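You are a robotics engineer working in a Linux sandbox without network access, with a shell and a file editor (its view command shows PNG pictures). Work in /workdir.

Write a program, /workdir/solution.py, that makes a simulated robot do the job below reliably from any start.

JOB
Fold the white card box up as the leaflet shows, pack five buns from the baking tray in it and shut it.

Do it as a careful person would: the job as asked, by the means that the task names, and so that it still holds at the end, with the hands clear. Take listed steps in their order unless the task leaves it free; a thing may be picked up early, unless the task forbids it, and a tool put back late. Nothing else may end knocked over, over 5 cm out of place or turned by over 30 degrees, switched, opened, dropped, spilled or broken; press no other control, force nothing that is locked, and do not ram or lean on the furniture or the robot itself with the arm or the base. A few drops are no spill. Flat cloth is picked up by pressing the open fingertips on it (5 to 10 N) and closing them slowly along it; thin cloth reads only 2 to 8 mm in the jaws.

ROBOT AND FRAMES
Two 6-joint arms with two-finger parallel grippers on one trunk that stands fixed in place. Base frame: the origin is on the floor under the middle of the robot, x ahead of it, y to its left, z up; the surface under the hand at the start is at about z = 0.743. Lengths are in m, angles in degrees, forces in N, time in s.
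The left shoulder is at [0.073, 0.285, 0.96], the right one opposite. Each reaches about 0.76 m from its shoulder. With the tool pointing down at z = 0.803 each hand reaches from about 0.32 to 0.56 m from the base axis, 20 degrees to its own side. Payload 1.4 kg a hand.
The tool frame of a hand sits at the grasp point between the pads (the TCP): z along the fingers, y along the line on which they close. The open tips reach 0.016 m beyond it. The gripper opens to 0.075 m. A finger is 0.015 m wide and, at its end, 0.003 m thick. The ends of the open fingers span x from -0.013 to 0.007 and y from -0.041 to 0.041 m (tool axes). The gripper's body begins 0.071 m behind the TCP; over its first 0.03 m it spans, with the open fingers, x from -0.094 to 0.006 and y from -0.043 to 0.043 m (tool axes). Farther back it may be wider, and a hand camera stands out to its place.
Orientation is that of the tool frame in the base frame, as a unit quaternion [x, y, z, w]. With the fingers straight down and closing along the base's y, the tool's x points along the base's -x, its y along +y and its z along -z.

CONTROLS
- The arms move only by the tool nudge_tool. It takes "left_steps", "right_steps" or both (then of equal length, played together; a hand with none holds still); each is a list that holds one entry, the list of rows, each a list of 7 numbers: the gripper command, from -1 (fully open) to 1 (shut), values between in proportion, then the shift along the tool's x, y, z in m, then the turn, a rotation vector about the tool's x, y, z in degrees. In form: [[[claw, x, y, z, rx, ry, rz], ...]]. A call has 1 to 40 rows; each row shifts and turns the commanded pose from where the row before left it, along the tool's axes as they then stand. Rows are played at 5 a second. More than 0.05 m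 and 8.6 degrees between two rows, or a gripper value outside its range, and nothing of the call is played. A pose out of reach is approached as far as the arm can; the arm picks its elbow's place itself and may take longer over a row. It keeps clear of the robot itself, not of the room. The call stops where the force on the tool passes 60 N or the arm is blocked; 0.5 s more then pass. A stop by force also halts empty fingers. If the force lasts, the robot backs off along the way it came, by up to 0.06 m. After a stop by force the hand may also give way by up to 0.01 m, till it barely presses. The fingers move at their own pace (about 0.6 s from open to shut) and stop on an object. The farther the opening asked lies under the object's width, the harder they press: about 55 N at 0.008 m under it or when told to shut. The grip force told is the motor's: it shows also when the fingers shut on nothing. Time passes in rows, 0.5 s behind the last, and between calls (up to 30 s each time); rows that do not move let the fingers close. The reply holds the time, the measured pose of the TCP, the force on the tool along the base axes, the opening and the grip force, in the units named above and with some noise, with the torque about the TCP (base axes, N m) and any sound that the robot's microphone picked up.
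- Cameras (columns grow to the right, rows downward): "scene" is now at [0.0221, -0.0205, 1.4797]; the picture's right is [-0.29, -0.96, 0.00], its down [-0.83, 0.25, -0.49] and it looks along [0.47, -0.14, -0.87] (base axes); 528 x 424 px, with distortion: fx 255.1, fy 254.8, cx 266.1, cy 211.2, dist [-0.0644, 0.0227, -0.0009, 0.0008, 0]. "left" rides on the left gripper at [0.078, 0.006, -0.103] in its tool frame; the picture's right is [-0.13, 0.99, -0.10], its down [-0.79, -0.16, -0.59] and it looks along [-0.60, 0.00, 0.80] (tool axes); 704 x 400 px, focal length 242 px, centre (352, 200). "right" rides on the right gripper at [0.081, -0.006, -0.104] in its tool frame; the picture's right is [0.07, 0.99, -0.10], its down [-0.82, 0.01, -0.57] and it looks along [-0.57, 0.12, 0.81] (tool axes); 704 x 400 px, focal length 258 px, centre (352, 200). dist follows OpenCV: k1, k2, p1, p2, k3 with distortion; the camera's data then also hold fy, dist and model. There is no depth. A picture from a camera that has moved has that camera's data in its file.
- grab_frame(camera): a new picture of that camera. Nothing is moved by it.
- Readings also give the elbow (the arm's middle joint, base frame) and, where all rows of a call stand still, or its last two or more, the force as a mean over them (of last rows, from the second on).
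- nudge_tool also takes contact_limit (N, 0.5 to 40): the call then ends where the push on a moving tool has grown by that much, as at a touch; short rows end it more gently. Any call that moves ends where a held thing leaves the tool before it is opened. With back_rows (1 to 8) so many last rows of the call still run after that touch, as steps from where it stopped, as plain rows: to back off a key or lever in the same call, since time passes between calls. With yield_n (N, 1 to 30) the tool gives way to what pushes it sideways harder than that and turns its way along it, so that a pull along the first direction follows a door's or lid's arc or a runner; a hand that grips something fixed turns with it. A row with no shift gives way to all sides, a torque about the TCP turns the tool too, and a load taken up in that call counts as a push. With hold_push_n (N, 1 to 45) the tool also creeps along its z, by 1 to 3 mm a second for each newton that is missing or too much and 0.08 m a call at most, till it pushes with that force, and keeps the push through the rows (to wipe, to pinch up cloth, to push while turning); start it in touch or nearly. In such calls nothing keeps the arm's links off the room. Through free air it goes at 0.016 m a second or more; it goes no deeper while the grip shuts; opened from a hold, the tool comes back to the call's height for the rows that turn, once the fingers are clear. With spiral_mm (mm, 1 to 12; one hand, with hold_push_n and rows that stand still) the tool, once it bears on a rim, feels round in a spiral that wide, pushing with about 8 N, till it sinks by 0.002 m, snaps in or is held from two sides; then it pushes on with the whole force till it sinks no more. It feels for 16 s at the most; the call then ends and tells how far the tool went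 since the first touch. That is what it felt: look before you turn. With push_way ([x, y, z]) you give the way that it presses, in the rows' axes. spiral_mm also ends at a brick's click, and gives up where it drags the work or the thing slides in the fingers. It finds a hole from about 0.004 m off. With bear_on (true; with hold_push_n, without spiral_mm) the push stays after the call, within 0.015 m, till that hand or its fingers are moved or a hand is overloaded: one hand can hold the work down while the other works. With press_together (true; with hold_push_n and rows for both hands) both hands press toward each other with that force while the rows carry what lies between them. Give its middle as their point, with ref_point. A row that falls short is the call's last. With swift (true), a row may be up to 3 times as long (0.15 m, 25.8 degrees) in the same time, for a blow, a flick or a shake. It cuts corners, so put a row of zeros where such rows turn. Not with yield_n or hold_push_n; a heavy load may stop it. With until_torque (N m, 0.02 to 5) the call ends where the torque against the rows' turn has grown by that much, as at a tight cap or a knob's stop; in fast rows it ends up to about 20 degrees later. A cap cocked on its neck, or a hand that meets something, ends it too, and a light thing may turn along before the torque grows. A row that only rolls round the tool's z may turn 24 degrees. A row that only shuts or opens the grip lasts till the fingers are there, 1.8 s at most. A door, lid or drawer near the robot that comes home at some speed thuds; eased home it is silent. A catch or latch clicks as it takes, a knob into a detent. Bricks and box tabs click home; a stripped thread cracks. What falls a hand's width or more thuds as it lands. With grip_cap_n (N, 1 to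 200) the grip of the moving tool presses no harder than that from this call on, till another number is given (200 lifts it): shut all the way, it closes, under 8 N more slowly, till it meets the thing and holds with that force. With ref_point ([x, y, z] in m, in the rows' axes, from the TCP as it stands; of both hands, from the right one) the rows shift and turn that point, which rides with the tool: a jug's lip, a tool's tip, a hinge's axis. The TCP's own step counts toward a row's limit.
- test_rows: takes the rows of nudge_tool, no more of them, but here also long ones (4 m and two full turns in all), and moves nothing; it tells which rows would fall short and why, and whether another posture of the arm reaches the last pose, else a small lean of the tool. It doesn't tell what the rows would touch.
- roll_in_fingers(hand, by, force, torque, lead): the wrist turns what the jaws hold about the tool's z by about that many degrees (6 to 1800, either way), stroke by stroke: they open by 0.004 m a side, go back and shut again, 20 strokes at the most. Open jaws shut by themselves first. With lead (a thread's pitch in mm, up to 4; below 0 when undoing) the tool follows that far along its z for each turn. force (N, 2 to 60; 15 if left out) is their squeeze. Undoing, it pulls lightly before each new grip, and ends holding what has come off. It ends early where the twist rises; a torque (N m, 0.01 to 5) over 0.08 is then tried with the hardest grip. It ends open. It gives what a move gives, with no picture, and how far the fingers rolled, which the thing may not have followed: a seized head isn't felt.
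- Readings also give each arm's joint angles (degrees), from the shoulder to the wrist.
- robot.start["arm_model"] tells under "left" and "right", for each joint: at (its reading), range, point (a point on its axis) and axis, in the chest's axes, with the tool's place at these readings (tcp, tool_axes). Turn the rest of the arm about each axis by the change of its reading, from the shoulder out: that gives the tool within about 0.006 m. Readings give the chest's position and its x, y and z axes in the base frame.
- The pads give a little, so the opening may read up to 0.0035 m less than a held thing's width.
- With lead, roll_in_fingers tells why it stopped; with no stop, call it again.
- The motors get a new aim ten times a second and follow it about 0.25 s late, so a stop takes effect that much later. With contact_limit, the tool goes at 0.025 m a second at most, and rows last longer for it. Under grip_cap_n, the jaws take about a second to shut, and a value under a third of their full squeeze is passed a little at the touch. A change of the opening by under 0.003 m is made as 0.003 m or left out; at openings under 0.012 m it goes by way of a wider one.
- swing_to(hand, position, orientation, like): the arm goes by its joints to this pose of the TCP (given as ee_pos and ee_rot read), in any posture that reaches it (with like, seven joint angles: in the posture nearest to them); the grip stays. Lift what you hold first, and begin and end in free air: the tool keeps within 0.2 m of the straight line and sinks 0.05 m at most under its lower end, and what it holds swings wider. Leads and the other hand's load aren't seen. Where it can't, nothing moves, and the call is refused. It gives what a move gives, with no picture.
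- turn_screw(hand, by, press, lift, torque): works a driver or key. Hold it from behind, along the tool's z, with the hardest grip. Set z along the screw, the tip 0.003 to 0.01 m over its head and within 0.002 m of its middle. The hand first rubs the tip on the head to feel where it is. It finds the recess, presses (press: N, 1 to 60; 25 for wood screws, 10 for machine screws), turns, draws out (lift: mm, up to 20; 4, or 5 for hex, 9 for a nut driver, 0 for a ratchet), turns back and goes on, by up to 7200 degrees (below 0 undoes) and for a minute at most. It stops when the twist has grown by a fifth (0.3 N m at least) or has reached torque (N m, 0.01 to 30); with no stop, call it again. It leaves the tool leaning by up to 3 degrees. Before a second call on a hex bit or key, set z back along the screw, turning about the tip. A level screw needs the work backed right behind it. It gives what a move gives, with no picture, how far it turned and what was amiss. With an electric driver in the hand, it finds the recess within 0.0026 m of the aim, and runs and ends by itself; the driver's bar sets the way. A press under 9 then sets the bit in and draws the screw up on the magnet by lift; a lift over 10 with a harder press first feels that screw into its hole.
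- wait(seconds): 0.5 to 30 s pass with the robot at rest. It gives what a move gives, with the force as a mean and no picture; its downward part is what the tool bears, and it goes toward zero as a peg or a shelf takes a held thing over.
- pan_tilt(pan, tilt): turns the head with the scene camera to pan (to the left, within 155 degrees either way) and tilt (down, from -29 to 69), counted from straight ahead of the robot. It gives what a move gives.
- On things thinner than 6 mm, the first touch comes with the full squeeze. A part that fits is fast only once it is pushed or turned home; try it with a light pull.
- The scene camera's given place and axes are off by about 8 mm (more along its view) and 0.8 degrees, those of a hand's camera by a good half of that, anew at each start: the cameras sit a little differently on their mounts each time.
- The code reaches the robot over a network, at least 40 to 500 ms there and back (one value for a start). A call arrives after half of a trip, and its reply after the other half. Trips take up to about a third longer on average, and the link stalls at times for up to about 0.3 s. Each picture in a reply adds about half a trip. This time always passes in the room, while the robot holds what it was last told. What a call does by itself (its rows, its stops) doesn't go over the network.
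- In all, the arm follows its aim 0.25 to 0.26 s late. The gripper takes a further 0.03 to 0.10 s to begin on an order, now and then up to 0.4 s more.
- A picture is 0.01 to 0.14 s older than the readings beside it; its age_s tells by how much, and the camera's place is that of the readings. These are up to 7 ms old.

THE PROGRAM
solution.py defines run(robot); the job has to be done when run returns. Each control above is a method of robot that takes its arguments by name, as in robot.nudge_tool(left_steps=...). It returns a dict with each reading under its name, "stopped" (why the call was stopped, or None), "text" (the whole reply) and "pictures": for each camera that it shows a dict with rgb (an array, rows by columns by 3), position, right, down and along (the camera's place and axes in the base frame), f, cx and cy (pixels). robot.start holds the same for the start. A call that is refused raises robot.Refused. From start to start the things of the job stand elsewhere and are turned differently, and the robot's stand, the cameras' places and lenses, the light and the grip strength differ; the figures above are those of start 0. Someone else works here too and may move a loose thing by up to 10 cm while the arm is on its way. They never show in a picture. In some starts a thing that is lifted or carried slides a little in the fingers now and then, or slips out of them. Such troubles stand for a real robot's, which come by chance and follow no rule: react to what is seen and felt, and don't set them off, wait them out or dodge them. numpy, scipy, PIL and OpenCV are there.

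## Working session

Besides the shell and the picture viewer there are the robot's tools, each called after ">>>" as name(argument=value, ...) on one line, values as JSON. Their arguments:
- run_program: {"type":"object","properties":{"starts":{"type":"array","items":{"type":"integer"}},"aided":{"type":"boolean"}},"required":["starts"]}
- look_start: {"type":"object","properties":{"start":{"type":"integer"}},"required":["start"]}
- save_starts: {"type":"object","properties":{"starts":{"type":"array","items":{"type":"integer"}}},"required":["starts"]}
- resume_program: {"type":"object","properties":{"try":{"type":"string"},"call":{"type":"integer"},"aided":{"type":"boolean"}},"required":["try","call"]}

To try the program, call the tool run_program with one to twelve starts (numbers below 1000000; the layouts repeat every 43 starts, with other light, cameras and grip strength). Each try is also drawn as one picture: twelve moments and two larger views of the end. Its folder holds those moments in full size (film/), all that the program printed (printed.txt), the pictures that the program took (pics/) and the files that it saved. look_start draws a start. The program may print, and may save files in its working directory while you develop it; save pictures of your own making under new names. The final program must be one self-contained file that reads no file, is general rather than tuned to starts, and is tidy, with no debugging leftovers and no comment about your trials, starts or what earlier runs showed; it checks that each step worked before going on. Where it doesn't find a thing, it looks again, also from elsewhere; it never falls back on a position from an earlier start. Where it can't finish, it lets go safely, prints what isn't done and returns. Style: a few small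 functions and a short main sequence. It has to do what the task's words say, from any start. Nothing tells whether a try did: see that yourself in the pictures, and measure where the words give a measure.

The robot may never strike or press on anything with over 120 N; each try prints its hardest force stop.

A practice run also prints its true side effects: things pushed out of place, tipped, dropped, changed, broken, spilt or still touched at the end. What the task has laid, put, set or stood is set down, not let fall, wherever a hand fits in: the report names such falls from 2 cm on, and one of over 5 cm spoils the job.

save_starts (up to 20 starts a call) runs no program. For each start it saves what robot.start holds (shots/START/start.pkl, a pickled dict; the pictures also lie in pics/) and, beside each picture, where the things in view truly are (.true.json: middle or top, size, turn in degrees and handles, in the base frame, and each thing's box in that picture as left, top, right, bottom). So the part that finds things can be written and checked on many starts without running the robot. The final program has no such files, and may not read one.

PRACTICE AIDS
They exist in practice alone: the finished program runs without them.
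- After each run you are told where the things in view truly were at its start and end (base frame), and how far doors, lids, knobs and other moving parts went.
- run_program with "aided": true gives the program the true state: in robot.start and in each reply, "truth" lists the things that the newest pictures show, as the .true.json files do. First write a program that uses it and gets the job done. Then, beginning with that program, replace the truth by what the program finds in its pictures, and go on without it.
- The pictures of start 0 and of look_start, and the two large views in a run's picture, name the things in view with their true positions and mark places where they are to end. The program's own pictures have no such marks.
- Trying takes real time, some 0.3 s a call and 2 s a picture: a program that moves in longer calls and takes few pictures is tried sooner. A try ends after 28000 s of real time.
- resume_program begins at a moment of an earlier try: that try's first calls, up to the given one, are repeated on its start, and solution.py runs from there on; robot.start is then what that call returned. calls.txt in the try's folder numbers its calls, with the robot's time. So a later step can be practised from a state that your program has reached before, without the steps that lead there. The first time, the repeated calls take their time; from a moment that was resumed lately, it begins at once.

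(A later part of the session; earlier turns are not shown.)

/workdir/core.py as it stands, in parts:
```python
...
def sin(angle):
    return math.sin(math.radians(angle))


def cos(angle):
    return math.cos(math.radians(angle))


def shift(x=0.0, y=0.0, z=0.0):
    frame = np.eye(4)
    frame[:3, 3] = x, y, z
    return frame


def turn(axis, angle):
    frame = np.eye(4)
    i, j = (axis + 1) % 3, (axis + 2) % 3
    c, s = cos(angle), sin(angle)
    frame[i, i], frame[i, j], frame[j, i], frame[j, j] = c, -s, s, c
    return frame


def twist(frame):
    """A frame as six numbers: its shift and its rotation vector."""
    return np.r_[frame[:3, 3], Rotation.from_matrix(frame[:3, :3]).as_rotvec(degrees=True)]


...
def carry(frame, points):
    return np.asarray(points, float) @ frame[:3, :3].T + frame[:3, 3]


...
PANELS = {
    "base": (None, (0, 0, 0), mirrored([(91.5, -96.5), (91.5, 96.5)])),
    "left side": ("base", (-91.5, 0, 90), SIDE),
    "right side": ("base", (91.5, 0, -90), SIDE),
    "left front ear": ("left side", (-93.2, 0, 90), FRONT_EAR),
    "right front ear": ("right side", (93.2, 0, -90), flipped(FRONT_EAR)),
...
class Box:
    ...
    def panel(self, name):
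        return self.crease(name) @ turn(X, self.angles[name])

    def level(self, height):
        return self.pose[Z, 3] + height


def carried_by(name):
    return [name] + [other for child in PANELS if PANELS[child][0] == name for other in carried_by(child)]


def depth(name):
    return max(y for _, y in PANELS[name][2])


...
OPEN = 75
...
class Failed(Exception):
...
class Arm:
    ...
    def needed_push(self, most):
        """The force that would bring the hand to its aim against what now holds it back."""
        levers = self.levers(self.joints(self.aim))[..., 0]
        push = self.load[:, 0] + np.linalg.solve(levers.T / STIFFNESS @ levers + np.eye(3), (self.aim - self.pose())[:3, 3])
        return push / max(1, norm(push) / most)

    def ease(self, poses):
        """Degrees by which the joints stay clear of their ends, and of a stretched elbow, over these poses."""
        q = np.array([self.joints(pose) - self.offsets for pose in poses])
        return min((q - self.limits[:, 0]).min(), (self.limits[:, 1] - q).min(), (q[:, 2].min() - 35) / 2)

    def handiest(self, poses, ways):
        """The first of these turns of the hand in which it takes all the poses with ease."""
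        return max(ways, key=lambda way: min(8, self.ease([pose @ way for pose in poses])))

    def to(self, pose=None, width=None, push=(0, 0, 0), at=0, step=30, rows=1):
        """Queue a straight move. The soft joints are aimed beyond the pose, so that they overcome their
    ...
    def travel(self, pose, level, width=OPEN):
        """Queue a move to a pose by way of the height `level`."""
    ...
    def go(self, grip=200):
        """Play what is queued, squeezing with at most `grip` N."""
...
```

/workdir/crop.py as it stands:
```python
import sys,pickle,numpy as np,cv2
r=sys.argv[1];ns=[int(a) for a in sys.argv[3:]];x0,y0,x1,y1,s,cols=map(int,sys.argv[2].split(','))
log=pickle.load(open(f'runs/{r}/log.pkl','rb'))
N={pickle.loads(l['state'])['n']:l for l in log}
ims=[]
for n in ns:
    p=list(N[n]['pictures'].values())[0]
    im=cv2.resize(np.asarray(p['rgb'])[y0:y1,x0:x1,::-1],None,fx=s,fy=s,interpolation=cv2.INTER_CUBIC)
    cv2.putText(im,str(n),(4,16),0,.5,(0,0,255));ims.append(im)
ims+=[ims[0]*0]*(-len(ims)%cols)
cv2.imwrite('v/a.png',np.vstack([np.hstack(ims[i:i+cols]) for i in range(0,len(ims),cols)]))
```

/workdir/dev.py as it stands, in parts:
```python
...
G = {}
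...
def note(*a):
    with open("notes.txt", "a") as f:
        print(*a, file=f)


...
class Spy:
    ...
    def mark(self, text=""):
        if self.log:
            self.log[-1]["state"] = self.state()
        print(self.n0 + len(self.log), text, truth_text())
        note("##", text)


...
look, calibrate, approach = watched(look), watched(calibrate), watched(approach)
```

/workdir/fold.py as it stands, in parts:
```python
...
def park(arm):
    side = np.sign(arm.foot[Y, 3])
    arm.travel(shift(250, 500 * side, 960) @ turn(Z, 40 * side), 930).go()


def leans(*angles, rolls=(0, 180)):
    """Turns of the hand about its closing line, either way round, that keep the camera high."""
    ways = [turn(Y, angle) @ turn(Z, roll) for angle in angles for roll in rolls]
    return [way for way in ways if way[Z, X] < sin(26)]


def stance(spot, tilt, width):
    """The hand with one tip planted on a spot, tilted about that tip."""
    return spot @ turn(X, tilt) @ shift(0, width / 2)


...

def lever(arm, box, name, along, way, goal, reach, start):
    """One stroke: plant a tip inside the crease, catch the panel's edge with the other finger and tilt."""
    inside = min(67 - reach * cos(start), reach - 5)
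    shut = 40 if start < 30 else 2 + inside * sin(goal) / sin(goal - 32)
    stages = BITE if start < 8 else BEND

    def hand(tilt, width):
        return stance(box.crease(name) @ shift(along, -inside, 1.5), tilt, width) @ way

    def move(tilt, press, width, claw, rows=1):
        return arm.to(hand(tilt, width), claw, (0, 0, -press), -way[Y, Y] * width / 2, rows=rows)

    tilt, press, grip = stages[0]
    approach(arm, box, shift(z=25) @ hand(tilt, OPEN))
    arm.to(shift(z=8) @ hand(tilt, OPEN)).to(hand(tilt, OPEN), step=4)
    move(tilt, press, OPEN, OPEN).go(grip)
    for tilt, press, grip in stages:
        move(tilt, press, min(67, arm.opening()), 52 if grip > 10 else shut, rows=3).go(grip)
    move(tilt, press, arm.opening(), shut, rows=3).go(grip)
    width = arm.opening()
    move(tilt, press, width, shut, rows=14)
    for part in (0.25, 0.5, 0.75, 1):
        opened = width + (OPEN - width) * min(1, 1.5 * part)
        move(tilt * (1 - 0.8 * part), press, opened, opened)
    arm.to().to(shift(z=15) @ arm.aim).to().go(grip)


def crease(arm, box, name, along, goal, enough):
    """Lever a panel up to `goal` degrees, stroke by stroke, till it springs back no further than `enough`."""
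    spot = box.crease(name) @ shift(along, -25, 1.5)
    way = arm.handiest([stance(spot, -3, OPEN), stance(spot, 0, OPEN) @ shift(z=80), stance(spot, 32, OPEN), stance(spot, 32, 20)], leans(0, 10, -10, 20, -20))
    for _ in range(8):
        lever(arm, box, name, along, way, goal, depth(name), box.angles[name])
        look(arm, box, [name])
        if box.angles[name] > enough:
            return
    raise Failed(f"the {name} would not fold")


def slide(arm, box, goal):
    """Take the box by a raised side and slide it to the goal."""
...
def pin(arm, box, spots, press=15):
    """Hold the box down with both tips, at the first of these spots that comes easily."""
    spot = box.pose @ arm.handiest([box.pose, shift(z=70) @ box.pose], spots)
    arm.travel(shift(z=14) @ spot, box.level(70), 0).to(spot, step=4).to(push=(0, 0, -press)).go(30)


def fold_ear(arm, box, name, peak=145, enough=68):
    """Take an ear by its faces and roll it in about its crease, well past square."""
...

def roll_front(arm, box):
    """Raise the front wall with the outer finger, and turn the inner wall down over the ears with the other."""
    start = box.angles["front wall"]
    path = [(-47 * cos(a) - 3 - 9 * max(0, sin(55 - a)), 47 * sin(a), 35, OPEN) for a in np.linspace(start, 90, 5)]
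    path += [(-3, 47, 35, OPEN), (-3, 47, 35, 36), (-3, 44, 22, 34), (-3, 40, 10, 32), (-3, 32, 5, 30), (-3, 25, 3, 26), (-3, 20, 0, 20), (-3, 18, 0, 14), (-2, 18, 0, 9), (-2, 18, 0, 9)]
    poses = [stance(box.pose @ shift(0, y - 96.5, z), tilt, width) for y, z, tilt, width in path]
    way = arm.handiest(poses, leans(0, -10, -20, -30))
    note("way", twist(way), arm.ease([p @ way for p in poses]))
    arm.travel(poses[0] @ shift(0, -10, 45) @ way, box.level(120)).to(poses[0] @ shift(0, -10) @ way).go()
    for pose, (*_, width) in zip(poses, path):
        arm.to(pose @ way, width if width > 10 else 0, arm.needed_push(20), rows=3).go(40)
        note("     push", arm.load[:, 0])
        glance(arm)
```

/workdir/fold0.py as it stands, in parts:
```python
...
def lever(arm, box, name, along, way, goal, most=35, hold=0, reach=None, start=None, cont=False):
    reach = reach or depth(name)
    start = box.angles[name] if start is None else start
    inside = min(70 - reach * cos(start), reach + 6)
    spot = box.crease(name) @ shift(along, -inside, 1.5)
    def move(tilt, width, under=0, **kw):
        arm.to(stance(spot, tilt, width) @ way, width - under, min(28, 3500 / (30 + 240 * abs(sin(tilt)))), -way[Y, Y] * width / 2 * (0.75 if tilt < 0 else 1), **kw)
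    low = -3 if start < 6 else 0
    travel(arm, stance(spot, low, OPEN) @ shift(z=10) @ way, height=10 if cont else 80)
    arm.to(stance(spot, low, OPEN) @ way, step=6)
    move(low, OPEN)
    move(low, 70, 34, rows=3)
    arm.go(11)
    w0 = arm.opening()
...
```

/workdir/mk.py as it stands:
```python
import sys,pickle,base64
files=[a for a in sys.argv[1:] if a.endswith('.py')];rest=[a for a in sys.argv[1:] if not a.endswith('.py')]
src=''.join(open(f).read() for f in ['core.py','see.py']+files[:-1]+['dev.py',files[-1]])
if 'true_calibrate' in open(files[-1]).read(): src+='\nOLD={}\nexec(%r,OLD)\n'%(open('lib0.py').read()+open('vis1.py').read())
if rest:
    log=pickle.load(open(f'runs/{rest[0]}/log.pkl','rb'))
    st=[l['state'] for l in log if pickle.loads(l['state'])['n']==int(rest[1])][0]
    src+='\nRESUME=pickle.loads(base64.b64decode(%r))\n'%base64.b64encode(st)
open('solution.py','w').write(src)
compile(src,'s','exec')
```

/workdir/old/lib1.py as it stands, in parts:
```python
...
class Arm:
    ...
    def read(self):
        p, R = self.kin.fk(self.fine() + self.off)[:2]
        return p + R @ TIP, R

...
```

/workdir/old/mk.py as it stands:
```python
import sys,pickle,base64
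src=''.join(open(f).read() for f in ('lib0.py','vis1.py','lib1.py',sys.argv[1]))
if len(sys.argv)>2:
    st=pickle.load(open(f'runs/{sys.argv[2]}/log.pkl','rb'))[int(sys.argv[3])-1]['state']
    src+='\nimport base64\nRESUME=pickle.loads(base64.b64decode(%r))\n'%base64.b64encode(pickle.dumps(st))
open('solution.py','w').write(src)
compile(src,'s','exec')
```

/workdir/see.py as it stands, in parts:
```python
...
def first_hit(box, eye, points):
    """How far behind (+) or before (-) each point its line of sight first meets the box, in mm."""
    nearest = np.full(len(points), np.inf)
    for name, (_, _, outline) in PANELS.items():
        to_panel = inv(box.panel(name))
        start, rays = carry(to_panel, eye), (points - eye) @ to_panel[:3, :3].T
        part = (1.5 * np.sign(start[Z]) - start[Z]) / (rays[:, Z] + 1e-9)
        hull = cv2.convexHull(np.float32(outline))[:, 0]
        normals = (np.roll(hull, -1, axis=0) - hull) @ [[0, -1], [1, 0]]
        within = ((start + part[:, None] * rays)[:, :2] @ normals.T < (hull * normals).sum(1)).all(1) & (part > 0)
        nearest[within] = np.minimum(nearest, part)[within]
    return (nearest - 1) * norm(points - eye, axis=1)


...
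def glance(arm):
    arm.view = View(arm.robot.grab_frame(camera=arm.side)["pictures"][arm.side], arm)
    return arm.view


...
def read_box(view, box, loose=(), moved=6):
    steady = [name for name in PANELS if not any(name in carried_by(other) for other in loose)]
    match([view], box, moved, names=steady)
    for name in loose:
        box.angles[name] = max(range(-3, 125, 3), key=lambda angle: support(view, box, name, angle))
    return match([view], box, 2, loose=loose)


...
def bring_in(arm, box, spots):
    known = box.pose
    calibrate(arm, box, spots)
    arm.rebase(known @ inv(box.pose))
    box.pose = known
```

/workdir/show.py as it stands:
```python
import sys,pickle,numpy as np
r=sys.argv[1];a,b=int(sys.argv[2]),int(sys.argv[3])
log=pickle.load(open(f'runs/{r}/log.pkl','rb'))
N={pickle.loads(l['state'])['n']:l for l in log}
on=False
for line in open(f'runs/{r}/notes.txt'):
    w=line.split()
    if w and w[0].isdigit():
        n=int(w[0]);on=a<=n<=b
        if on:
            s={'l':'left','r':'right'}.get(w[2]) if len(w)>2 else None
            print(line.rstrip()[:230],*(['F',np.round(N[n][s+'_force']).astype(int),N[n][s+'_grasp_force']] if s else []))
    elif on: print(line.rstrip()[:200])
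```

View /workdir/v/a.png

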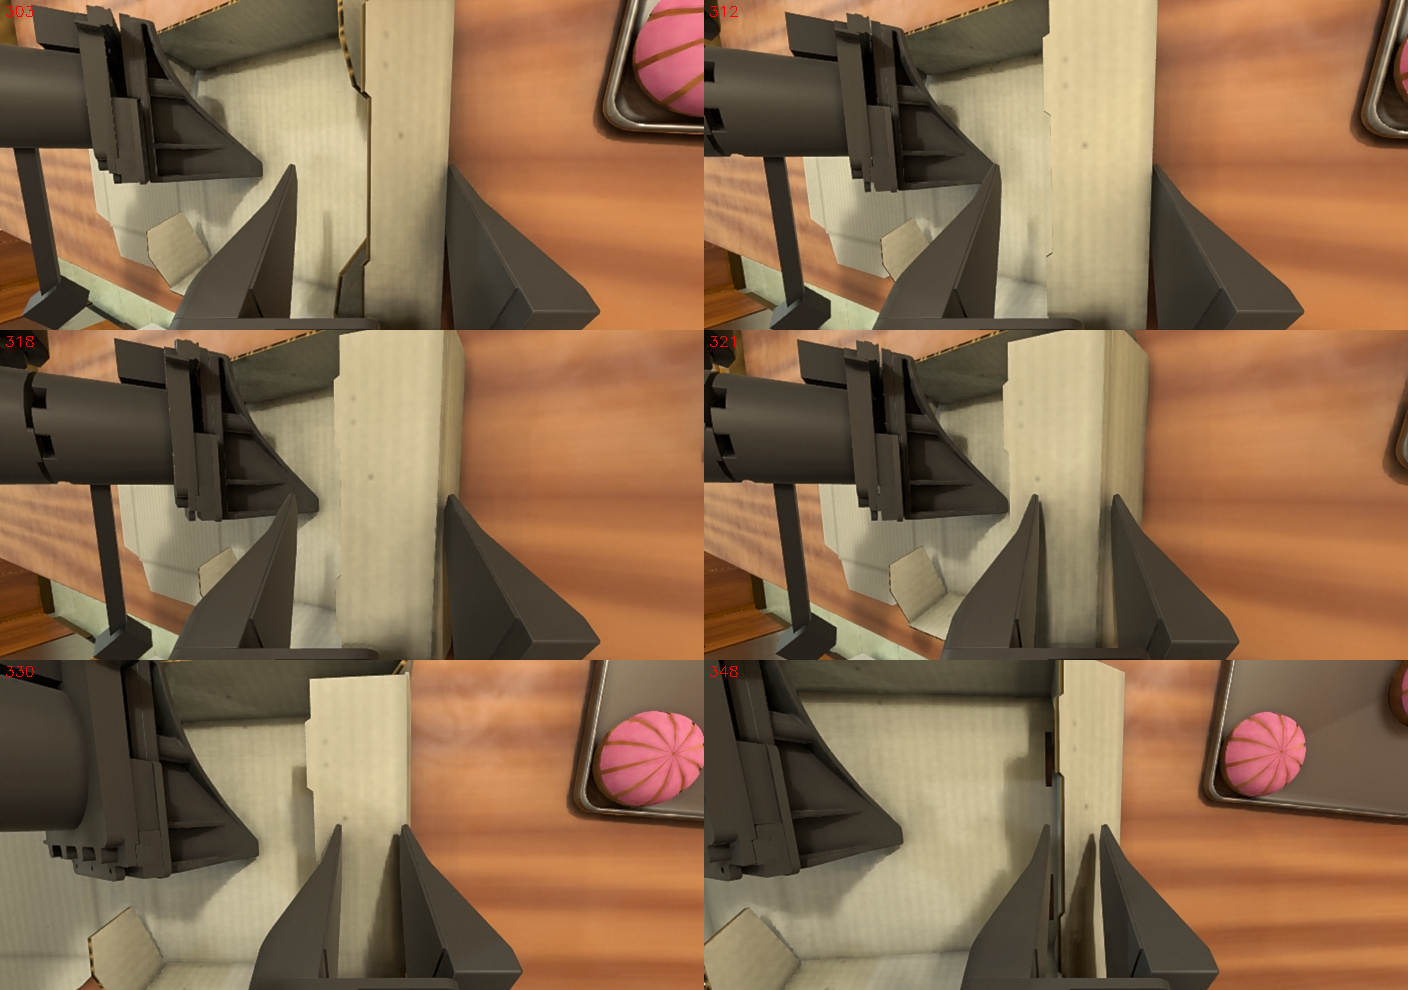

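```bash
cd /workdir && cat > e18.py <<'E'


def main(robot, L, R):
    box = G["box"]
    for name, along in (("right side", -30), ("left side", 30)):
        spot = box.crease(name) @ shift(along, -25, 1.5)
        way = L.handiest([stance(spot, -3, OPEN), stance(spot, 0, OPEN) @ shift(z=80), stance(spot, 32, OPEN), stance(spot, 32, 20)], leans(0, 10, -10, 20, -20))
        hand = lambda tilt, width: stance(box.crease(name) @ shift(along, -54, 1.5), tilt, width) @ way
        def move(tilt, press, width, claw, rows=1, at=0.5):
            return L.to(hand(tilt, width), claw, (0, 0, -press), -way[Y, Y] * width * at, rows=rows)
        approach(L, box, shift(z=60) @ hand(0, OPEN))
        L.to(hand(0, OPEN) @ shift(0, 8 * way[Y, Y], 55)).to(hand(0, OPEN) @ shift(0, 8 * way[Y, Y], 30)).to(shift(z=8) @ hand(14, OPEN)).to(hand(14, OPEN), step=4)
        move(14, 20, OPEN, OPEN).go(8)
        for tilt, w in ((25, 60), (32, 40), (32, 24), (32, 20), (32, 16)):
            move(tilt, 22, w, w, 3).go(15)
        for tilt, w in ((26, 18), (20, 18), (20, 18)):
            move(tilt, 30, w, w, 5, -0.5).go(40)
        move(20, 10, OPEN, OPEN, 4).to(shift(z=70) @ L.aim).go()
        robot.mark(name)
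        look(L, box, [name])
        break
E
python3 mk.py fold.py e18.py 026_start7 67
```

```text
(no output)
```

>>> resume_program(try="026_start7", call=67, aided=true)

```text
start 7: the program ran to its end; ended at 198 s after 28 calls; force stops 0; side effects: none; picture: runs/044_start7/film.png
truly, at the start (base frame, m): white card box middle [0.414, 0.245, 0.733], turned -1.0 degrees; bun middle [0.472, -0.262, 0.748], turned 77.0 degrees; white card box inside top [0.414, 0.246, 0.734], turned -1.0 degrees; bun middle [0.467, -0.172, 0.748], turned -101.0 degrees; bun middle [0.406, -0.224, 0.748], turned 42.0 degrees; bun middle [0.528, -0.089, 0.748], turned -33.0 degrees; bun middle [0.431, -0.041, 0.748], turned 81.0 degrees; white card box front wall middle [0.412, 0.123, 0.733], turned to -0.0 degrees (shut 90.0, open 0.0); white card box left front ear middle [0.296, 0.124, 0.733], turned to -0.0 degrees (shut 90.0, open 0.0); white card box wall top middle [0.412, 0.096, 0.733], turned to -0.0 degrees (shut 90.0, open 0.0); baking tray middle [0.461, -0.153, 0.736], turned -12.0 degrees; white card box inner wall middle [0.412, 0.068, 0.733], turned to 0.0 degrees (shut 90.0, open 0.0); white card box left side middle [0.297, 0.246, 0.733], turned to 0.0 degrees (shut 90.0, open 0.0); white card box right front ear middle [0.528, 0.121, 0.733], turned to -0.0 degrees (shut 90.0, open 0.0); white card box right side middle [0.53, 0.243, 0.733], turned to 0.0 degrees (shut 90.0, open 0.0); white card box back wall middle [0.415, 0.366, 0.733], turned to -0.0 degrees (shut 90.0, open 0.0)
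truly, at the end (base frame, m): white card box middle [0.396, 0.233, 0.733], turned 0.0 degrees; bun middle [0.472, -0.262, 0.748], turned 77.0 degrees; white card box inside top [0.396, 0.234, 0.734], turned 0.0 degrees; bun middle [0.467, -0.172, 0.748], turned -101.0 degrees; bun middle [0.406, -0.224, 0.748], turned 42.0 degrees; bun middle [0.528, -0.089, 0.748], turned -33.0 degrees; bun middle [0.431, -0.041, 0.748], turned 81.0 degrees; white card box right side middle [0.487, 0.233, 0.757], turned to 90.4 degrees (shut 90.0, open 0.0); white card box right back ear middle [0.501, 0.35, 0.757], turned to -32.0 degrees (shut 90.0, open 0.0); white card box back wall middle [0.395, 0.354, 0.733], turned to -0.0 degrees (shut 90.0, open 0.0); white card box right front ear middle [0.504, 0.116, 0.757], turned to -31.9 degrees (shut 90.0, open 0.0); white card box left side middle [0.295, 0.232, 0.755], turned to 67.4 degrees (shut 90.0, open 0.0); white card box front wall middle [0.397, 0.111, 0.733], turned to 0.0 degrees (shut 90.0, open 0.0); white card box wall top middle [0.397, 0.084, 0.733], turned to -0.0 degrees (shut 90.0, open 0.0); white card box right lid wing middle [0.5, 0.474, 0.733], turned to 0.0 degrees (shut 90.0, open 0.0); white card box lid middle [0.394, 0.47, 0.733], turned to 0.0 degrees (shut 90.0, open 0.0)
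truly, parts that move: white card box front wall turns from 90 (shut) to 0 (open) degrees: -0 at the start, -0 to 0.1 on the way, 0 at the end; white card box left front ear turns from 90 (shut) to 0 (open) degrees: -0 at the start, -0 to -0 on the way, -0 at the end; white card box wall top turns from 90 (shut) to 0 (open) degrees: -0 at the start, -0 to -0 on the way, -0 at the end; white card box inner wall turns from 90 (shut) to 0 (open) degrees: 0 at the start, 0 to 0 on the way, 0 at the end; white card box left side turns from 90 (shut) to 0 (open) degrees: 0 at the start, 0 to 67.5 on the way, 67.4 at the end; white card box right front ear turns from 90 (shut) to 0 (open) degrees: -0 at the start, -62.6 to -0 on the way, -31.9 at the end; white card box right side turns from 90 (shut) to 0 (open) degrees: 0 at the start, 0 to 158.8 on the way, 90.4 at the end; white card box back wall turns from 90 (shut) to 0 (open) degrees: -0 at the start, -0 to 0.1 on the way, -0 at the end
92 right side box 396 233 733 0 Ls67 Rs90 RF-32 RB-32
```

```bash
cd /workdir && python3 show.py 044_start7 0 700 | cut -c1-130
```

```text
71 180s l [73 31 60] err [-2  1 -2  0  0  0] w 75.0/75 | 404 232 733 1 Ls68 Rs76 F [ 3 -2  0] 0.0
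    approach 0.65 pose err [-3.6 -0.1  0.6  0.3] off [ 0.   0.1  0.2  0.2 -0.2  0. ]
74 183s l [72 28  8] err [-1 -2 -3 -1  0  0] w 74.5/75 | 403 232 733 1 Rs77 F [ 2 -1 21] 0.0
76 184s l [60 29 10] err [-5 -1 -5 -1  1  0] w 61.0/60 | Rs101 F [ 2 -1 20] 0.0
78 186s l [48 30  7] err [-6  0 -5 -1  1  0] w 39.8/40 | Rs132 F [ 0 -1 18] 0.1
80 187s l [48 28  5] err [ 0 -2 -2 -1  0  0] w 29.0/24 | Rs142 RF-10 RB-11 F [ 4  2 14] 4.5
82 188s l [50 29  6] err [ 4 -1  0 -1 -1  0] w 21.2/20 | Rs144 RF-17 RB-17 F [ 3  2 18] 5.6
84 189s l [52 28  7] err [ 7 -2  1 -1 -2  0] w 17.5/16 | Rs145 RF-20 RB-21 F [ 4  1 15] 6.3
86 191s l [47 30  2] err [ 1  0 -4  0  0  0] w 17.5/18 | Rs148 RF-28 RB-28 F [ 1 -1 22] 5.6
88 193s l [46 31  2] err [ 0  1 -3  0  0  0] w 17.3/18 | Rs151 RF-37 RB-37 F [-2  0 28] 5.5
90 194s l [44 30 -1] err [-2  0 -6  0  1  0] w 17.3/18 | Rs158 RF-61 RB-61 F [-1  0 24] 5.5
92 196s l [73 30 87] err [1 0 3 0 0 0] w 74.5/75 | 396 233 733 0 Ls67 Rs90 RF-32 RB-32 F [-2  2 -3] 0.0
## right side
94 198s l [73 30 96] err [0 0 1 0 0 0] w 74.5/75 | F [0 0 0] 0.1
    look 0.60 pose err [-1.1  0.2  0.6  0.3] RF 0/-32 RB 0/-32 off [-0.   0.1  0.1  0.   0.  -0. ]
```

```bash
cd /workdir && python3 - <<'E'
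s=open('fold.py').read()
s=s.replace('def lever(arm, box, name, along, way, goal, reach, start):','def lever(arm, box, name, along, way, goal):')
s=s.replace('''    inside = min(67 - reach * cos(start), reach - 5)
''','''    start = box.angles[name]
    overhang = max(carry(inv(box.crease(name)), box.corners(part))[:, Y].max() for part in carried_by(name) if "ear" not in part)
    inside = min(67 - overhang, 32 if name == "inner wall" else depth(name) - 3)
''')
s=s.replace("goal, depth(name), box.angles[name])","goal)")
s=s.replace('''        look(arm, box, [name])
        if box.angles[name] > enough:
            return
    raise Failed(f"the {name} would not fold")


def slide''','''        look(arm, box, carried_by(name) if "side" in name and box.angles[name] > 30 else [name])
        if box.angles[name] > enough:
            return
    raise Failed(f"the {name} would not fold")


def slide''')
s=s.replace("leans(0, 10, -10, 20, -20))\n    for _ in range(8)","leans(0, 10, -10, 20, -20)) @ turn(Y, -5) @ shift(-15)\n    for _ in range(8)")
s=s.replace('''    path = [(-47 * cos(a) - 3 - 9 * max(0, sin(55 - a)), 47 * sin(a), 35, OPEN) for a in np.linspace(start, 90, 5)]
    path += [(-3, 47, 35, OPEN), (-3, 47, 35, 36), (-3, 44, 22, 34),''','''    path = [(-47 * cos(a) - 3 - 9 * max(0, sin(55 - a)), 47 * sin(a), 35, min(OPEN, 135 - a)) for a in np.linspace(start, 85, 5)]
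    path += [(-6, 47, 35, 38), (-5, 44, 22, 34),''')
open('fold.py','w').write(s)
s=open('core.py').read()
s=s.replace('''    def level(self''','''    def corners(self, name):
        return carry(self.panel(name), np.pad(PANELS[name][2], ((0, 0), (0, 1))))

    def level(self''')
open('core.py','w').write(s)
s=open('see.py').read()
s=s.replace('''        for name, (_, _, outline) in PANELS.items():
            cv2.fillPoly(shape, [np.int32(carry(blank.panel(name), np.pad(outline, ((0, 0), (0, 1))))[:, 1::-1] / 4 + 100.5)], 1)''','''        for name in PANELS:
            cv2.fillPoly(shape, [np.int32(blank.corners(name)[:, 1::-1] / 4 + 100.5)], 1)''')
s=s.replace("max(range(-3, 125, 3),",'max(range(-36 if "ear" in name else -3, 125, 3),')
open('see.py','w').write(s)
E
cat > e17.py <<'E'


def main(robot, L, R):
    box = G["box"]
    crease(L, box, "right side", -30, 160, 81)
    robot.mark("Rs")
    crease(L, box, "left side", 30, 160, 81)
    robot.mark("sides")
    L.travel(box.pose @ shift(0, 150, 130) @ turn(Z, -90), 0).go()
    bring_in(R, box, [shift(0, -170, 70) @ turn(Z, 80) @ turn(Y, -15), shift(-60, -130, 120) @ turn(X, 15) @ turn(Z, 20), shift(30, -160, 120) @ turn(X, 20) @ turn(Z, 140)])
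    for x, names in ((65, ("left front ear", "left back ear")), (-65, ("right back ear", "right front ear"))):
        pin(R, box, [shift(x, -183, 1.5) @ turn(Y, -3 if x > 0 else -12) @ turn(X, 23)])
        look(L, box)
        for name in names:
            fold_ear(L, box, name)
    R.to().to(shift(z=60) @ R.aim)
    park(R)
    robot.mark("ears")
    crease(L, box, "inner wall", 0, 165, 78)
    robot.mark("inner")
    crease(L, box, "front wall", 0, 90, 24)
    robot.mark("front")
    slide(L, box, shift(400, 200, box.level(0)) @ turn(Z, -8))
    pin(L, box, [shift(0, 10, 1.5) @ turn(X, -28) @ way for way in leans(0, 10, -10)], 30)
    robot.mark("pinned")
    roll_front(R, box)
    robot.mark("rolled")
    R.to(width=25, rows=3).to(shift(z=60) @ R.aim).go()
    glance(R)
    robot.mark("off")
E
python3 mk.py fold.py e17.py 026_start7 67
cat > brief.sh <<'E'
python3 show.py $1 ${2:-0} ${3:-9999} | sed 's/^[0-9]* [0-9]*s [lr] .*\] w [0-9.]*\/[0-9]* | *F.*//; s/.*\] w/w/; s/F \[.*\]//; s/|//; s/pose err.*\] \(.*\)off.*/\1/; s/pose err.*//; s/approach/ap/' | grep -v '^ *$' | cut -c1-90 | tr '\n' ';' | sed 's/  */ /g; s/##/\n##/g'; echo
E
```

```text
(no output)
```

>>> resume_program(try="026_start7", call=67, aided=true)

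```text
start 7: the program ran to its end; ended at 625 s after 341 calls; force stops 0; side effects: bun box is still touched; picture: runs/045_start7/film.png
truly, at the start (base frame, m): white card box middle [0.414, 0.245, 0.733], turned -1.0 degrees; bun middle [0.472, -0.262, 0.748], turned 77.0 degrees; white card box inside top [0.414, 0.246, 0.734], turned -1.0 degrees; bun middle [0.467, -0.172, 0.748], turned -101.0 degrees; bun middle [0.406, -0.224, 0.748], turned 42.0 degrees; bun middle [0.528, -0.089, 0.748], turned -33.0 degrees; bun middle [0.431, -0.041, 0.748], turned 81.0 degrees; white card box front wall middle [0.412, 0.123, 0.733], turned to -0.0 degrees (shut 90.0, open 0.0); white card box left front ear middle [0.296, 0.124, 0.733], turned to -0.0 degrees (shut 90.0, open 0.0); white card box wall top middle [0.412, 0.096, 0.733], turned to -0.0 degrees (shut 90.0, open 0.0); baking tray middle [0.461, -0.153, 0.736], turned -12.0 degrees; white card box inner wall middle [0.412, 0.068, 0.733], turned to 0.0 degrees (shut 90.0, open 0.0); white card box left side middle [0.297, 0.246, 0.733], turned to 0.0 degrees (shut 90.0, open 0.0); white card box right front ear middle [0.528, 0.121, 0.733], turned to -0.0 degrees (shut 90.0, open 0.0); white card box right side middle [0.53, 0.243, 0.733], turned to 0.0 degrees (shut 90.0, open 0.0); white card box back wall middle [0.415, 0.366, 0.733], turned to -0.0 degrees (shut 90.0, open 0.0)
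truly, at the end (base frame, m): white card box middle [0.401, 0.202, 0.733], turned -7.0 degrees; bun middle [0.472, -0.262, 0.748], turned 77.0 degrees; white card box inside top [0.401, 0.204, 0.734], turned -7.0 degrees; bun middle [0.467, -0.172, 0.748], turned -101.0 degrees; bun middle [0.528, -0.089, 0.748], turned -33.0 degrees; bun middle [0.431, -0.041, 0.748], turned 81.0 degrees; white card box inner wall middle [0.388, 0.092, 0.793], turned to 86.0 degrees (shut 90.0, open 0.0); white card box wall top middle [0.386, 0.075, 0.775], turned to 1.5 degrees (shut 90.0, open 0.0); white card box front wall middle [0.388, 0.092, 0.752], turned to 53.1 degrees (shut 90.0, open 0.0); white card box left side middle [0.307, 0.214, 0.757], turned to 81.2 degrees (shut 90.0, open 0.0); white card box left front ear middle [0.324, 0.114, 0.761], turned to 82.0 degrees (shut 90.0, open 0.0); white card box right side middle [0.497, 0.191, 0.757], turned to 79.0 degrees (shut 90.0, open 0.0); white card box left back ear middle [0.345, 0.307, 0.761], turned to 81.2 degrees (shut 90.0, open 0.0); white card box back wall middle [0.415, 0.323, 0.733], turned to 0.0 degrees (shut 90.0, open 0.0); white card box right back ear middle [0.482, 0.291, 0.762], turned to 81.3 degrees (shut 90.0, open 0.0); white card box lid middle [0.429, 0.438, 0.733], turned to -0.0 degrees (shut 90.0, open 0.0)
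truly, parts that move: white card box front wall turns from 90 (shut) to 0 (open) degrees: -0 at the start, -7.5 to 92.6 on the way, 53.1 at the end; white card box left front ear turns from 90 (shut) to 0 (open) degrees: -0 at the start, -16.5 to 141 on the way, 82 at the end; white card box wall top turns from 90 (shut) to 0 (open) degrees: -0 at the start, -0 to 14.9 on the way, 1.5 at the end; white card box inner wall turns from 90 (shut) to 0 (open) degrees: 0 at the start, 0 to 146.6 on the way, 86 at the end; white card box left side turns from 90 (shut) to 0 (open) degrees: 0 at the start, 0 to 142.3 on the way, 81.2 at the end; white card box right front ear turns from 90 (shut) to 0 (open) degrees: -0 at the start, -6.5 to 141.2 on the way, 83.3 at the end; white card box right side turns from 90 (shut) to 0 (open) degrees: 0 at the start, 0 to 137.7 on the way, 79 at the end; white card box back wall turns from 90 (shut) to 0 (open) degrees: -0 at the start, -2 to 2.2 on the way, 0 at the end
89 Rs box 404 232 733 1 Ls68 Rs81
129 sides box 402 232 733 1 Ls84 Rs81 LF-3 LB-3
208 ears box 407 236 733 -3 Ls84 Rs81 LF82 RF83 LB?82 RB82
310 inner box 408 243 733 -3 Ls84 Rs81 LF82 RF78 LB?82 RB81 iw85
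352 front box 408 243 733 -3 Ls83 Rs80 LF82 RF80 LB?82 RB81 fw25 iw86
361 pinned box 401 202 733 -7 Ls85 Rs80 LF82 RF80 LB81 RB81 fw25 iw86
405 rolled box 401 202 733 -7 Ls81 Rs79 LF106 RF102 LB81 RB?81 fw92 wt7 iw84
408 off box 401 202 733 -7 Ls81 Rs79 LF82 RF83 LB81 RB?81 fw53 iw86
```

```bash
cd /workdir && sh brief.sh 045_start7 0 129;  sh brief.sh 045_start7 208 352; python3 show.py 045_start7 361 700 | cut -c1-130; python3 crop.py 045_start7 100,0,604,330,1,3 378 384 387 390 396 405
```

```text
w 75.0/75 404 232 733 1 Ls68 Rs76 0.0; ap 0.61 ;w 53.6/22 Rs79 1.6;w 43.5/22 Rs114 6.6;w 35.2/22 Rs135 5.2;w 31.7/22 Rs137 RF-6 RB-6 6.0;w 31.5/22 Rs138 5.1;w 74.7/75 Rs81 0.0; look 0.82 ;
## Rs; ap 0.90 ;w 59.8/22 403 232 733 1 Ls73 0.6;w 44.4/22 Ls106 7.6;w 33.8/22 Ls135 9.7;w 30.1/22 Ls139 LF-8 LB-8 7.0;w 29.9/22 LF-10 LB-10 5.2;w 74.7/75 Ls81 0.1; look 0.60 LF 3/0 ; ap 0.87 LF 3/0 ;w 41.6/22 402 232 733 1 Ls121 6.6;w 33.6/22 Ls137 LF-4 LB-4 10.2;w 26.0/22 Ls141 LF-12 LB-12 5.1;w 23.9/22 Ls142 LF-16 LB-16 5.4;w 75.0/75 Ls84 LF-3 LB-3 0.0; look 0.64 Ls 87/84 LF 13/-3 ;
## sides;

## ears; ap 0.83 Ls 87/84 RF 79/83 LB 86/82 ;w 64.4/52 wt7 iw7 19.7;w 63.5/52 wt12 iw13 17.8;w 62.1/52 wt15 iw21 8.2;w 59.8/40 iw33 7.1;w 59.8/40 wt14 iw34 5.9;w 75.0/75 iw14 0.0; look 0.68 Ls 87/84 RF 79/83 LB 86/82 iw 19/14 ; ap 0.83 Ls 87/84 RF 79/83 LB 86/82 iw 19/14 ;w 66.9/40 iw15 4.5;w 63.9/40 wt6 iw29 11.0;w 60.0/40 wt11 iw38 10.3;w 55.9/40 wt10 iw50 8.2;w 55.9/40 iw51 7.8;w 74.5/75 iw26 0.1; look 0.57 Ls 87/84 RF 79/83 LB 86/82 iw 18/26 ; ap 0.65 Ls 87/84 RF 79/83 LB 86/82 iw 18/26 ;w 56.6/40 wt4 iw42 9.7;w 52.7/40 wt7 iw53 8.4;w 44.4/40 408 242 733 -3 RF77 RB81 wt6 iw59 5.7;w 44.2/40 iw60 4.9;w 75.0/75 RF76 iw31 0.0; look 0.84 Ls 87/84 RF 79/76 LB 86/82 ; ap 0.84 Ls 87/84 RF 79/76 LB 86/82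 ;w 63.7/11 iw33 14.3;w 57.3/11 wt3 iw52 8.1;w 51.3/11 wt6 iw66 6.3;w 41.4/11 wt7 iw84 0.1;w 18.4/11 wt10 iw111 0.2;w 74.5/75 408 243 733 -3 iw71 0.0; look 0.71 Ls 87/84 RF 79/76 LB 86/82 iw 74/71 ; ap 0.80 Ls 87/84 RF 79/76 LB 86/82 iw 74/71 ;w 39.8/13 wt3 iw86 0.0;w 22.3/13 wt10 iw133 4.5;w 15.6/13 RF78 wt6 iw146 8.4;w 15.6/13 iw147 8.6;w 75.0/75 iw85 0.0; look 0.79 Ls 87/84 LF 84/82 LB 86/82 ;
## inner; ap 0.65 Ls 87/84 LF 84/82 LB 86/82 ;w 64.2/52 wt2 iw95 18.8;w 63.7/52 fw9 wt4 iw100 18.8;w 62.8/52 fw20 wt5 iw101 20.1;w 62.1/52 fw28 11.6;w 61.2/40 fw38 6.8;w 75.0/75 fw15 iw86 0.1; look 0.73 Ls 87/84 LF 84/82 LB 86/82 ; ap 0.67 Ls 87/84 LF 84/82 LB 86/82 ;w 66.2/40 iw87 19.0;w 64.4/40 fw32 iw89 8.7;w 62.6/40 fw44 wt2 5.6;w 60.5/40 Ls83 Rs80 LF83 RF80 fw55 8.3;w 75.0/75 LF82 fw25 iw86 0.0; look 0.79 Ls 87/83 LB 86/82 ;
## front;
361 598s l [-3 13 -2] err [-3  3 -4  1  1  0] w 0.0/0 | LB81 F [ 0 -1 30] 28.5
## pinned
way [  0.   0.   0.   0. -20.   0.] 7.325215158662196
363 603s r [  -2 -125   37] err [-2 -1  2  0  0  0] w 74.7/75 | F [-2 -2  1] 0.1
365 604s r [   1 -117   42] err [ 1 -1  1  0  0  0] w 74.7/75 | F [-2 -2  0] 0.1
     push [ 0.6  0.8 -1.1]
368 606s r [   1 -111   49] err [ 1 -4 -3 -1  0 -1] w 75.0/75 | Ls84 fw30 F [-1 -2  0] 0.3
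     push [ 0.7  1.2 -1.6]
371 607s r [   0 -106   54] err [  0 -10  -6  -2   0  -1] w 75.0/75 | fw37 F [-3 -4  0] 0.5
     push [ 0.6  1.7 -1.5]
374 609s r [   1 -103   57] err [  1 -14  -6  -4   0  -1] w 64.6/65 | fw46 F [-3 -8  4] 1.9
     push [ 0.8  3.1 -1.7]
377 610s r [ -2 -72  72] err [-2 11 10  2 -1  1] w 50.4/50 | Ls82 Rs78 LF94 RF93 fw91 F [-1 -4  4] 1.1
     push [ 1.3  5.8 -2.7]
380 612s r [  0 -76  68] err [ 0 11 11  2  0  1] w 37.5/38 | LF108 RF101 fw93 wt3 iw84 F [-3 -4  5] 0.7
     push [ 1.7  4.8 -3.6]
383 613s r [  0 -75  63] err [ 0 10 13  2  0  1] w 33.8/34 | LF105 RF99 fw92 F [-6 -5  6] 0.4
     push [ 1.8  3.8 -4.3]
386 614s r [  0 -74  59] err [ 0  9 16  2  0  0] w 33.8/32 | LF104 F [-5 -4  9] 0.8
     push [ 2.4  3.6 -6.4]
389 616s r [  1 -76  56] err [ 1  8 23  2  0  0] w 29.9/30 | LF105 RF100 wt4 F [-6 -6 14] 1.2
     push [ 3.1  3.6 -9.5]
392 617s r [  1 -78  54] err [ 1  9 28  2 -1  0] w 26.5/26 | LF106 iw83 F [-5 -5 21] 1.8
     push [  4.    4.1 -14.1]
395 618s r [  1 -80  52] err [ 1 10 32  3 -1  1] w 20.9/20 | wt6 F [-7 -6 26] 3.2
     push [  4.8   4.4 -18.9]
398 620s r [  1 -83  51] err [ 1 10 33  2 -1  0] w 15.0/14 | Ls81 RF101 wt7 F [-6 -4 27] 5.1
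     push [  4.5   3.6 -19.1]
401 621s r [  2 -87  51] err [ 2  7 33  2 -1  1] w 0.0/0 | Rs79 LF107 RF102 F [-6 -7 26] 11.4
     push [  4.2   3.1 -19.3]
404 622s r [  2 -87  51] err [ 2  7 33  2 -1  1] w 0.0/0 | LF106 iw84 F [-5 -4 26] 11.6
     push [  4.    2.9 -19.4]
## rolled
407 624s r [  2 -92  87] err [ 2  2  9  1 -1  0] w 25.1/25 | LF82 RF83 fw53 iw86 F [6 8 1] 0.2
## off
```

View /workdir/v/a.png

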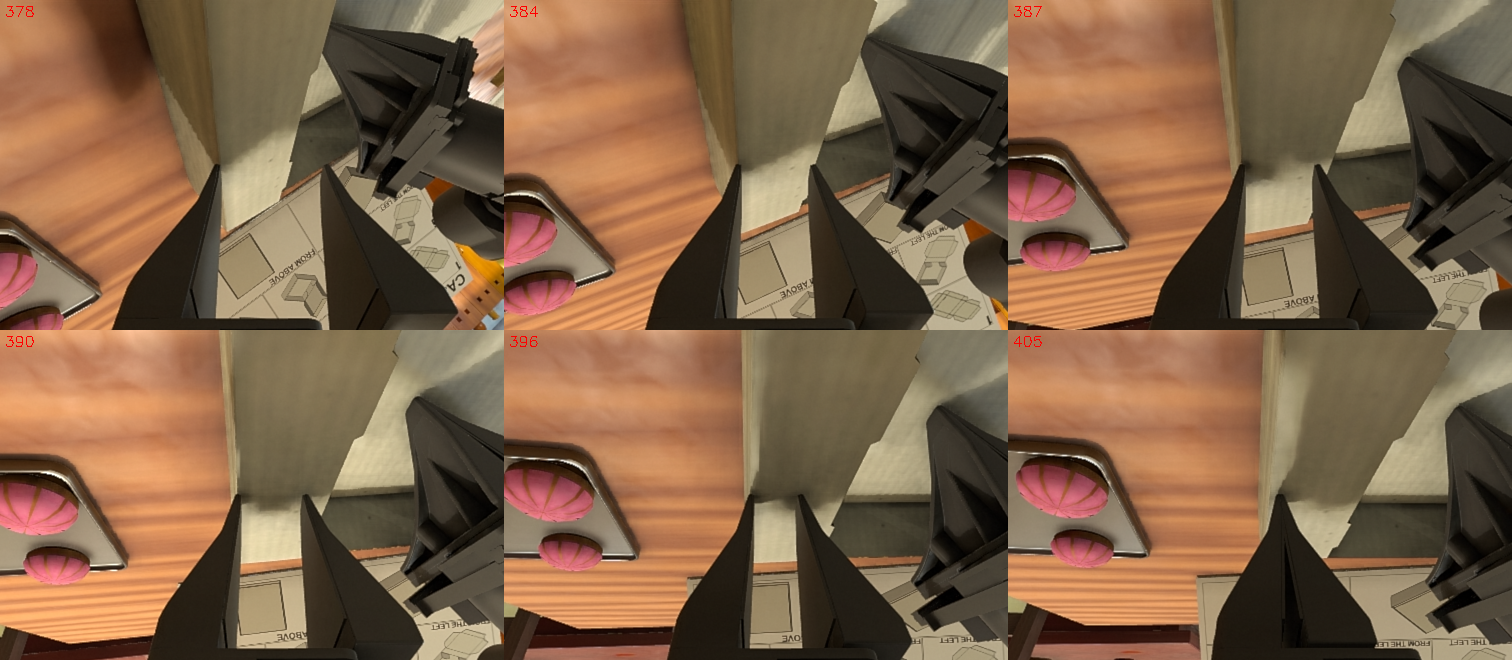

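```bash
cd /workdir && python3 - <<'E'
s=open('fold.py').read()
i=s.index('def roll_front')
s=s[:i]+'''def roll_front(arm, box):
    """Raise the front wall with the outer finger, and turn the inner wall down over the ears with the other."""
    path = [(-57 * cos(a) + 20 * cos(max(a, 55)) - 2, 57 * sin(a) - 20 * sin(max(a, 55)), 35, OPEN) for a in np.linspace(box.angles["front wall"], 86, 6)]
    path += [(-5, 37, 35, OPEN), (-5, 38, 35, 60), (-5, 38, 35, 46), (-5, 38, 26, 39), (-4, 37, 15, 35), (-4, 35, 7, 32), (-3, 30, 4, 29), (-3, 24, 2, 25), (-3, 20, 0, 20), (-3, 18, 0, 14), (-2, 18, 0, 9), (-2, 18, 0, 9)]

    def hand(y, z, tilt, width):
        return stance(box.pose @ shift(0, y - 96.5, z), tilt, width)

    way = arm.handiest([hand(*step) for step in path], leans(0, -10, -20, -30))
    note("way", twist(way), arm.ease([hand(*p) @ way for p in path]))
    approach(arm, box, hand(*path[0]) @ shift(0, -10, 55) @ way, 110)
    arm.to(hand(*path[0]) @ shift(0, -8) @ way).go()
    for step in path:
        arm.to(hand(*step) @ way, step[3] if step[3] > 10 else 0, arm.needed_push(20), rows=3).go(40)
        note("     push", arm.load[:, 0])
        glance(arm)
'''
open('fold.py','w').write(s)
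E
cat > e18.py <<'E'


def main(robot, L, R):
    box = G["box"]
    roll_front(R, box)
    robot.mark("rolled")
    R.to(width=25, rows=3).to(shift(z=60) @ R.aim).go()
    glance(R)
    robot.mark("off")
E
python3 mk.py fold.py e18.py 045_start7 361
```

```text
(no output)
```

>>> resume_program(try="045_start7", call=361, aided=true)

```text
start 7: the program ran to its end; ended at 633 s after 64 calls; force stops 0; side effects: bun box is still touched; picture: runs/046_start7/film.png
truly, at the start (base frame, m): white card box middle [0.414, 0.245, 0.733], turned -1.0 degrees; bun middle [0.472, -0.262, 0.748], turned 77.0 degrees; white card box inside top [0.414, 0.246, 0.734], turned -1.0 degrees; bun middle [0.467, -0.172, 0.748], turned -101.0 degrees; bun middle [0.406, -0.224, 0.748], turned 42.0 degrees; bun middle [0.528, -0.089, 0.748], turned -33.0 degrees; bun middle [0.431, -0.041, 0.748], turned 81.0 degrees; white card box front wall middle [0.412, 0.123, 0.733], turned to -0.0 degrees (shut 90.0, open 0.0); white card box left front ear middle [0.296, 0.124, 0.733], turned to -0.0 degrees (shut 90.0, open 0.0); white card box wall top middle [0.412, 0.096, 0.733], turned to -0.0 degrees (shut 90.0, open 0.0); baking tray middle [0.461, -0.153, 0.736], turned -12.0 degrees; white card box inner wall middle [0.412, 0.068, 0.733], turned to 0.0 degrees (shut 90.0, open 0.0); white card box left side middle [0.297, 0.246, 0.733], turned to 0.0 degrees (shut 90.0, open 0.0); white card box right front ear middle [0.528, 0.121, 0.733], turned to -0.0 degrees (shut 90.0, open 0.0); white card box right side middle [0.53, 0.243, 0.733], turned to 0.0 degrees (shut 90.0, open 0.0); white card box back wall middle [0.415, 0.366, 0.733], turned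 to -0.0 degrees (shut 90.0, open 0.0)
truly, at the end (base frame, m): white card box middle [0.401, 0.204, 0.733], turned -5.0 degrees; bun middle [0.472, -0.262, 0.748], turned 77.0 degrees; white card box inside top [0.402, 0.205, 0.734], turned -5.0 degrees; bun middle [0.467, -0.172, 0.748], turned -101.0 degrees; bun middle [0.406, -0.224, 0.748], turned 42.0 degrees; bun middle [0.528, -0.089, 0.748], turned -33.0 degrees; bun middle [0.431, -0.041, 0.748], turned 81.0 degrees; white card box inner wall middle [0.391, 0.092, 0.792], turned to 86.1 degrees (shut 90.0, open 0.0); white card box wall top middle [0.389, 0.075, 0.774], turned to 1.5 degrees (shut 90.0, open 0.0); white card box front wall middle [0.391, 0.092, 0.752], turned to 51.9 degrees (shut 90.0, open 0.0); white card box left side middle [0.308, 0.213, 0.757], turned to 83.5 degrees (shut 90.0, open 0.0); white card box left front ear middle [0.327, 0.113, 0.76], turned to 82.3 degrees (shut 90.0, open 0.0); white card box right front ear middle [0.458, 0.101, 0.761], turned to 83.4 degrees (shut 90.0, open 0.0); white card box right side middle [0.496, 0.194, 0.757], turned to 81.6 degrees (shut 90.0, open 0.0); white card box left back ear middle [0.344, 0.307, 0.76], turned to 81.2 degrees (shut 90.0, open 0.0); white card box back wall middle [0.413, 0.324, 0.733], turned to 0.0 degrees (shut 90.0, open 0.0)
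truly, parts that move: white card box front wall turns from 90 (shut) to 0 (open) degrees: -0 at the start, -7.5 to 90.6 on the way, 51.9 at the end; white card box left front ear turns from 90 (shut) to 0 (open) degrees: -0 at the start, -16.5 to 141 on the way, 82.3 at the end; white card box wall top turns from 90 (shut) to 0 (open) degrees: -0 at the start, -0 to 14.9 on the way, 1.5 at the end; white card box inner wall turns from 90 (shut) to 0 (open) degrees: 0 at the start, 0 to 146.6 on the way, 86.1 at the end; white card box left side turns from 90 (shut) to 0 (open) degrees: 0 at the start, 0 to 142.3 on the way, 83.5 at the end; white card box right front ear turns from 90 (shut) to 0 (open) degrees: -0 at the start, -6.5 to 141.2 on the way, 83.4 at the end; white card box right side turns from 90 (shut) to 0 (open) degrees: 0 at the start, 0 to 137.7 on the way, 81.6 at the end; white card box back wall turns from 90 (shut) to 0 (open) degrees: -0 at the start, -2 to 2.2 on the way, 0 at the end
422 rolled box 401 204 733 -5 Ls83 Rs82 LF90 RF90 LB81 RB?81 fw90 wt3 iw117
425 off box 401 204 733 -5 Ls84 Rs82 LF82 RF83 LB81 RB?81 fw52 iw86
```

```bash
cd /workdir && python3 show.py 046_start7 361 700 | cut -c1-130 | sed -z 's/\n  *push/ push/g'
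```

```text
365 603s r [  -3 -148   71] err [-3  0  3  0  0  0] w 74.7/75 | 401 203 733 -6 Ls85 Rs80 LF82 LB81 RB81 fw25 iw86 F [0 1 2] 0.1
    approach 0.41 pose err [-2.3  2.4  0.6 -1.1] LB 86/81 off [0. 0. 0. 0. 0. 0.]
368 605s r [  -1 -113   28] err [-1  2  4  0  0  0] w 74.7/75 | Ls84 F [-3 -4  2] 0.1
370 606s r [   1 -109   28] err [ 1 -1  0  0  0  0] w 74.7/75 | F [-2 -3  0] 0.1 push [ 0.5  0.3 -1. ]
373 608s r [  -1 -105   35] err [-1 -3 -4 -1  0  0] w 74.7/75 | fw27 F [-2 -4 -1] 0.1 push [ 0.4  0.6 -1.1]
376 609s r [  -1 -100   43] err [-1 -6 -5 -2  0 -1] w 75.0/75 | fw37 F [ 2  1 -2] 0.5 push [ 0.4  0.7 -0.7]
379 610s r [ -1 -94  49] err [-1 -8 -5 -2  1  0] w 75.0/75 | fw46 F [-4 -6  1] 1.1 push [ 0.5  1.4 -0.5]
382 612s r [  0 -84  53] err [ 0 -6 -4 -2  0  0] w 75.0/75 | Rs79 LF83 fw56 F [-2 -5  0] 1.6 push [ 0.9  2.7 -0.7]
385 613s r [  0 -79  53] err [ 0 -8 -5 -2  0 -1] w 75.0/75 | Ls83 LF84 RF82 fw61 F [ 0 -4  2] 1.7 push [ 1.   3.6 -0.8]
388 614s r [  0 -77  55] err [ 0 -6 -4 -2  0  0] w 75.0/75 | Rs78 LF85 RF83 fw64 F [-2 -6  0] 1.1 push [ 1.2  5.  -1. ]
391 616s r [ -1 -72  57] err [-1  5  2  1  0  0] w 60.7/60 | Ls82 LF88 RF88 fw84 F [ 3  2 -3] 1.2 push [ 1.4  5.9 -1.2]
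394 617s r [ -1 -74  55] err [-1  9  4  1  0  0] w 46.2/46 | 401 204 733 -6 LF90 RF90 fw90 F [ 0 -2 -1] 1.2 push [ 1.3  4.9 -0.9]
397 619s r [  0 -77  52] err [0 7 5 1 0 0] w 39.3/39 | LF89 RF89 fw89 iw88 F [-3 -4  0] 0.4 push [ 1.1  3.3 -0.3]
400 620s r [  1 -76  52] err [ 1  8 11  2 -1  0] w 35.2/35 | LF91 RF90 fw91 wt2 iw90 F [-1 -2  2] 0.1 push [ 1.2  2.6 -0.7]
403 621s r [  2 -77  51] err [ 2  7 15  2 -1  0] w 32.4/32 | Rs79 RF91 wt3 iw93 F [1 3 4] 1.0 push [ 1.6  2.6 -2.6]
406 623s r [  1 -78  49] err [ 1  7 18  2  0  0] w 29.9/29 | RF90 iw98 F [-4 -6  9] 6.4 push [ 2.   2.7 -5.4]
409 624s r [  1 -80  47] err [ 1  7 23  2  0  0] w 26.9/25 | Rs80 LF90 fw90 wt2 iw102 F [-6 -8 13] 10.3 push [ 2.6  3.  -9. ]
412 626s r [  2 -82  46] err [ 2  7 26  2 -1  0] w 22.8/20 | Rs81 wt3 iw107 F [-4 -4 20] 12.1 push [  3.5   3.4 -13.9]
415 628s r [  2 -85  44] err [ 2  8 26  2 -1  0] w 18.2/14 | Rs82 iw111 F [-5 -3 24] 19.2 push [  4.3   3.8 -19.2]
418 629s r [  2 -86  44] err [ 2  8 26  2 -1  0] w 15.9/0 | iw114 F [-6 -3 24] 29.9 push [  4.    3.3 -19.3]
421 630s r [  2 -87  44] err [ 2  7 26  2 -1  0] w 14.0/0 | 401 204 733 -5 Ls83 iw117 F [-8 -8 24] 44.4 push [  3.8   2.9 -19.4]
## rolled
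424 632s r [  3 -94  83] err [3 0 5 0 0 0] w 25.1/25 | Ls84 LF82 RF83 fw52 iw86 F [-5 -7  0] 0.0
## off
```

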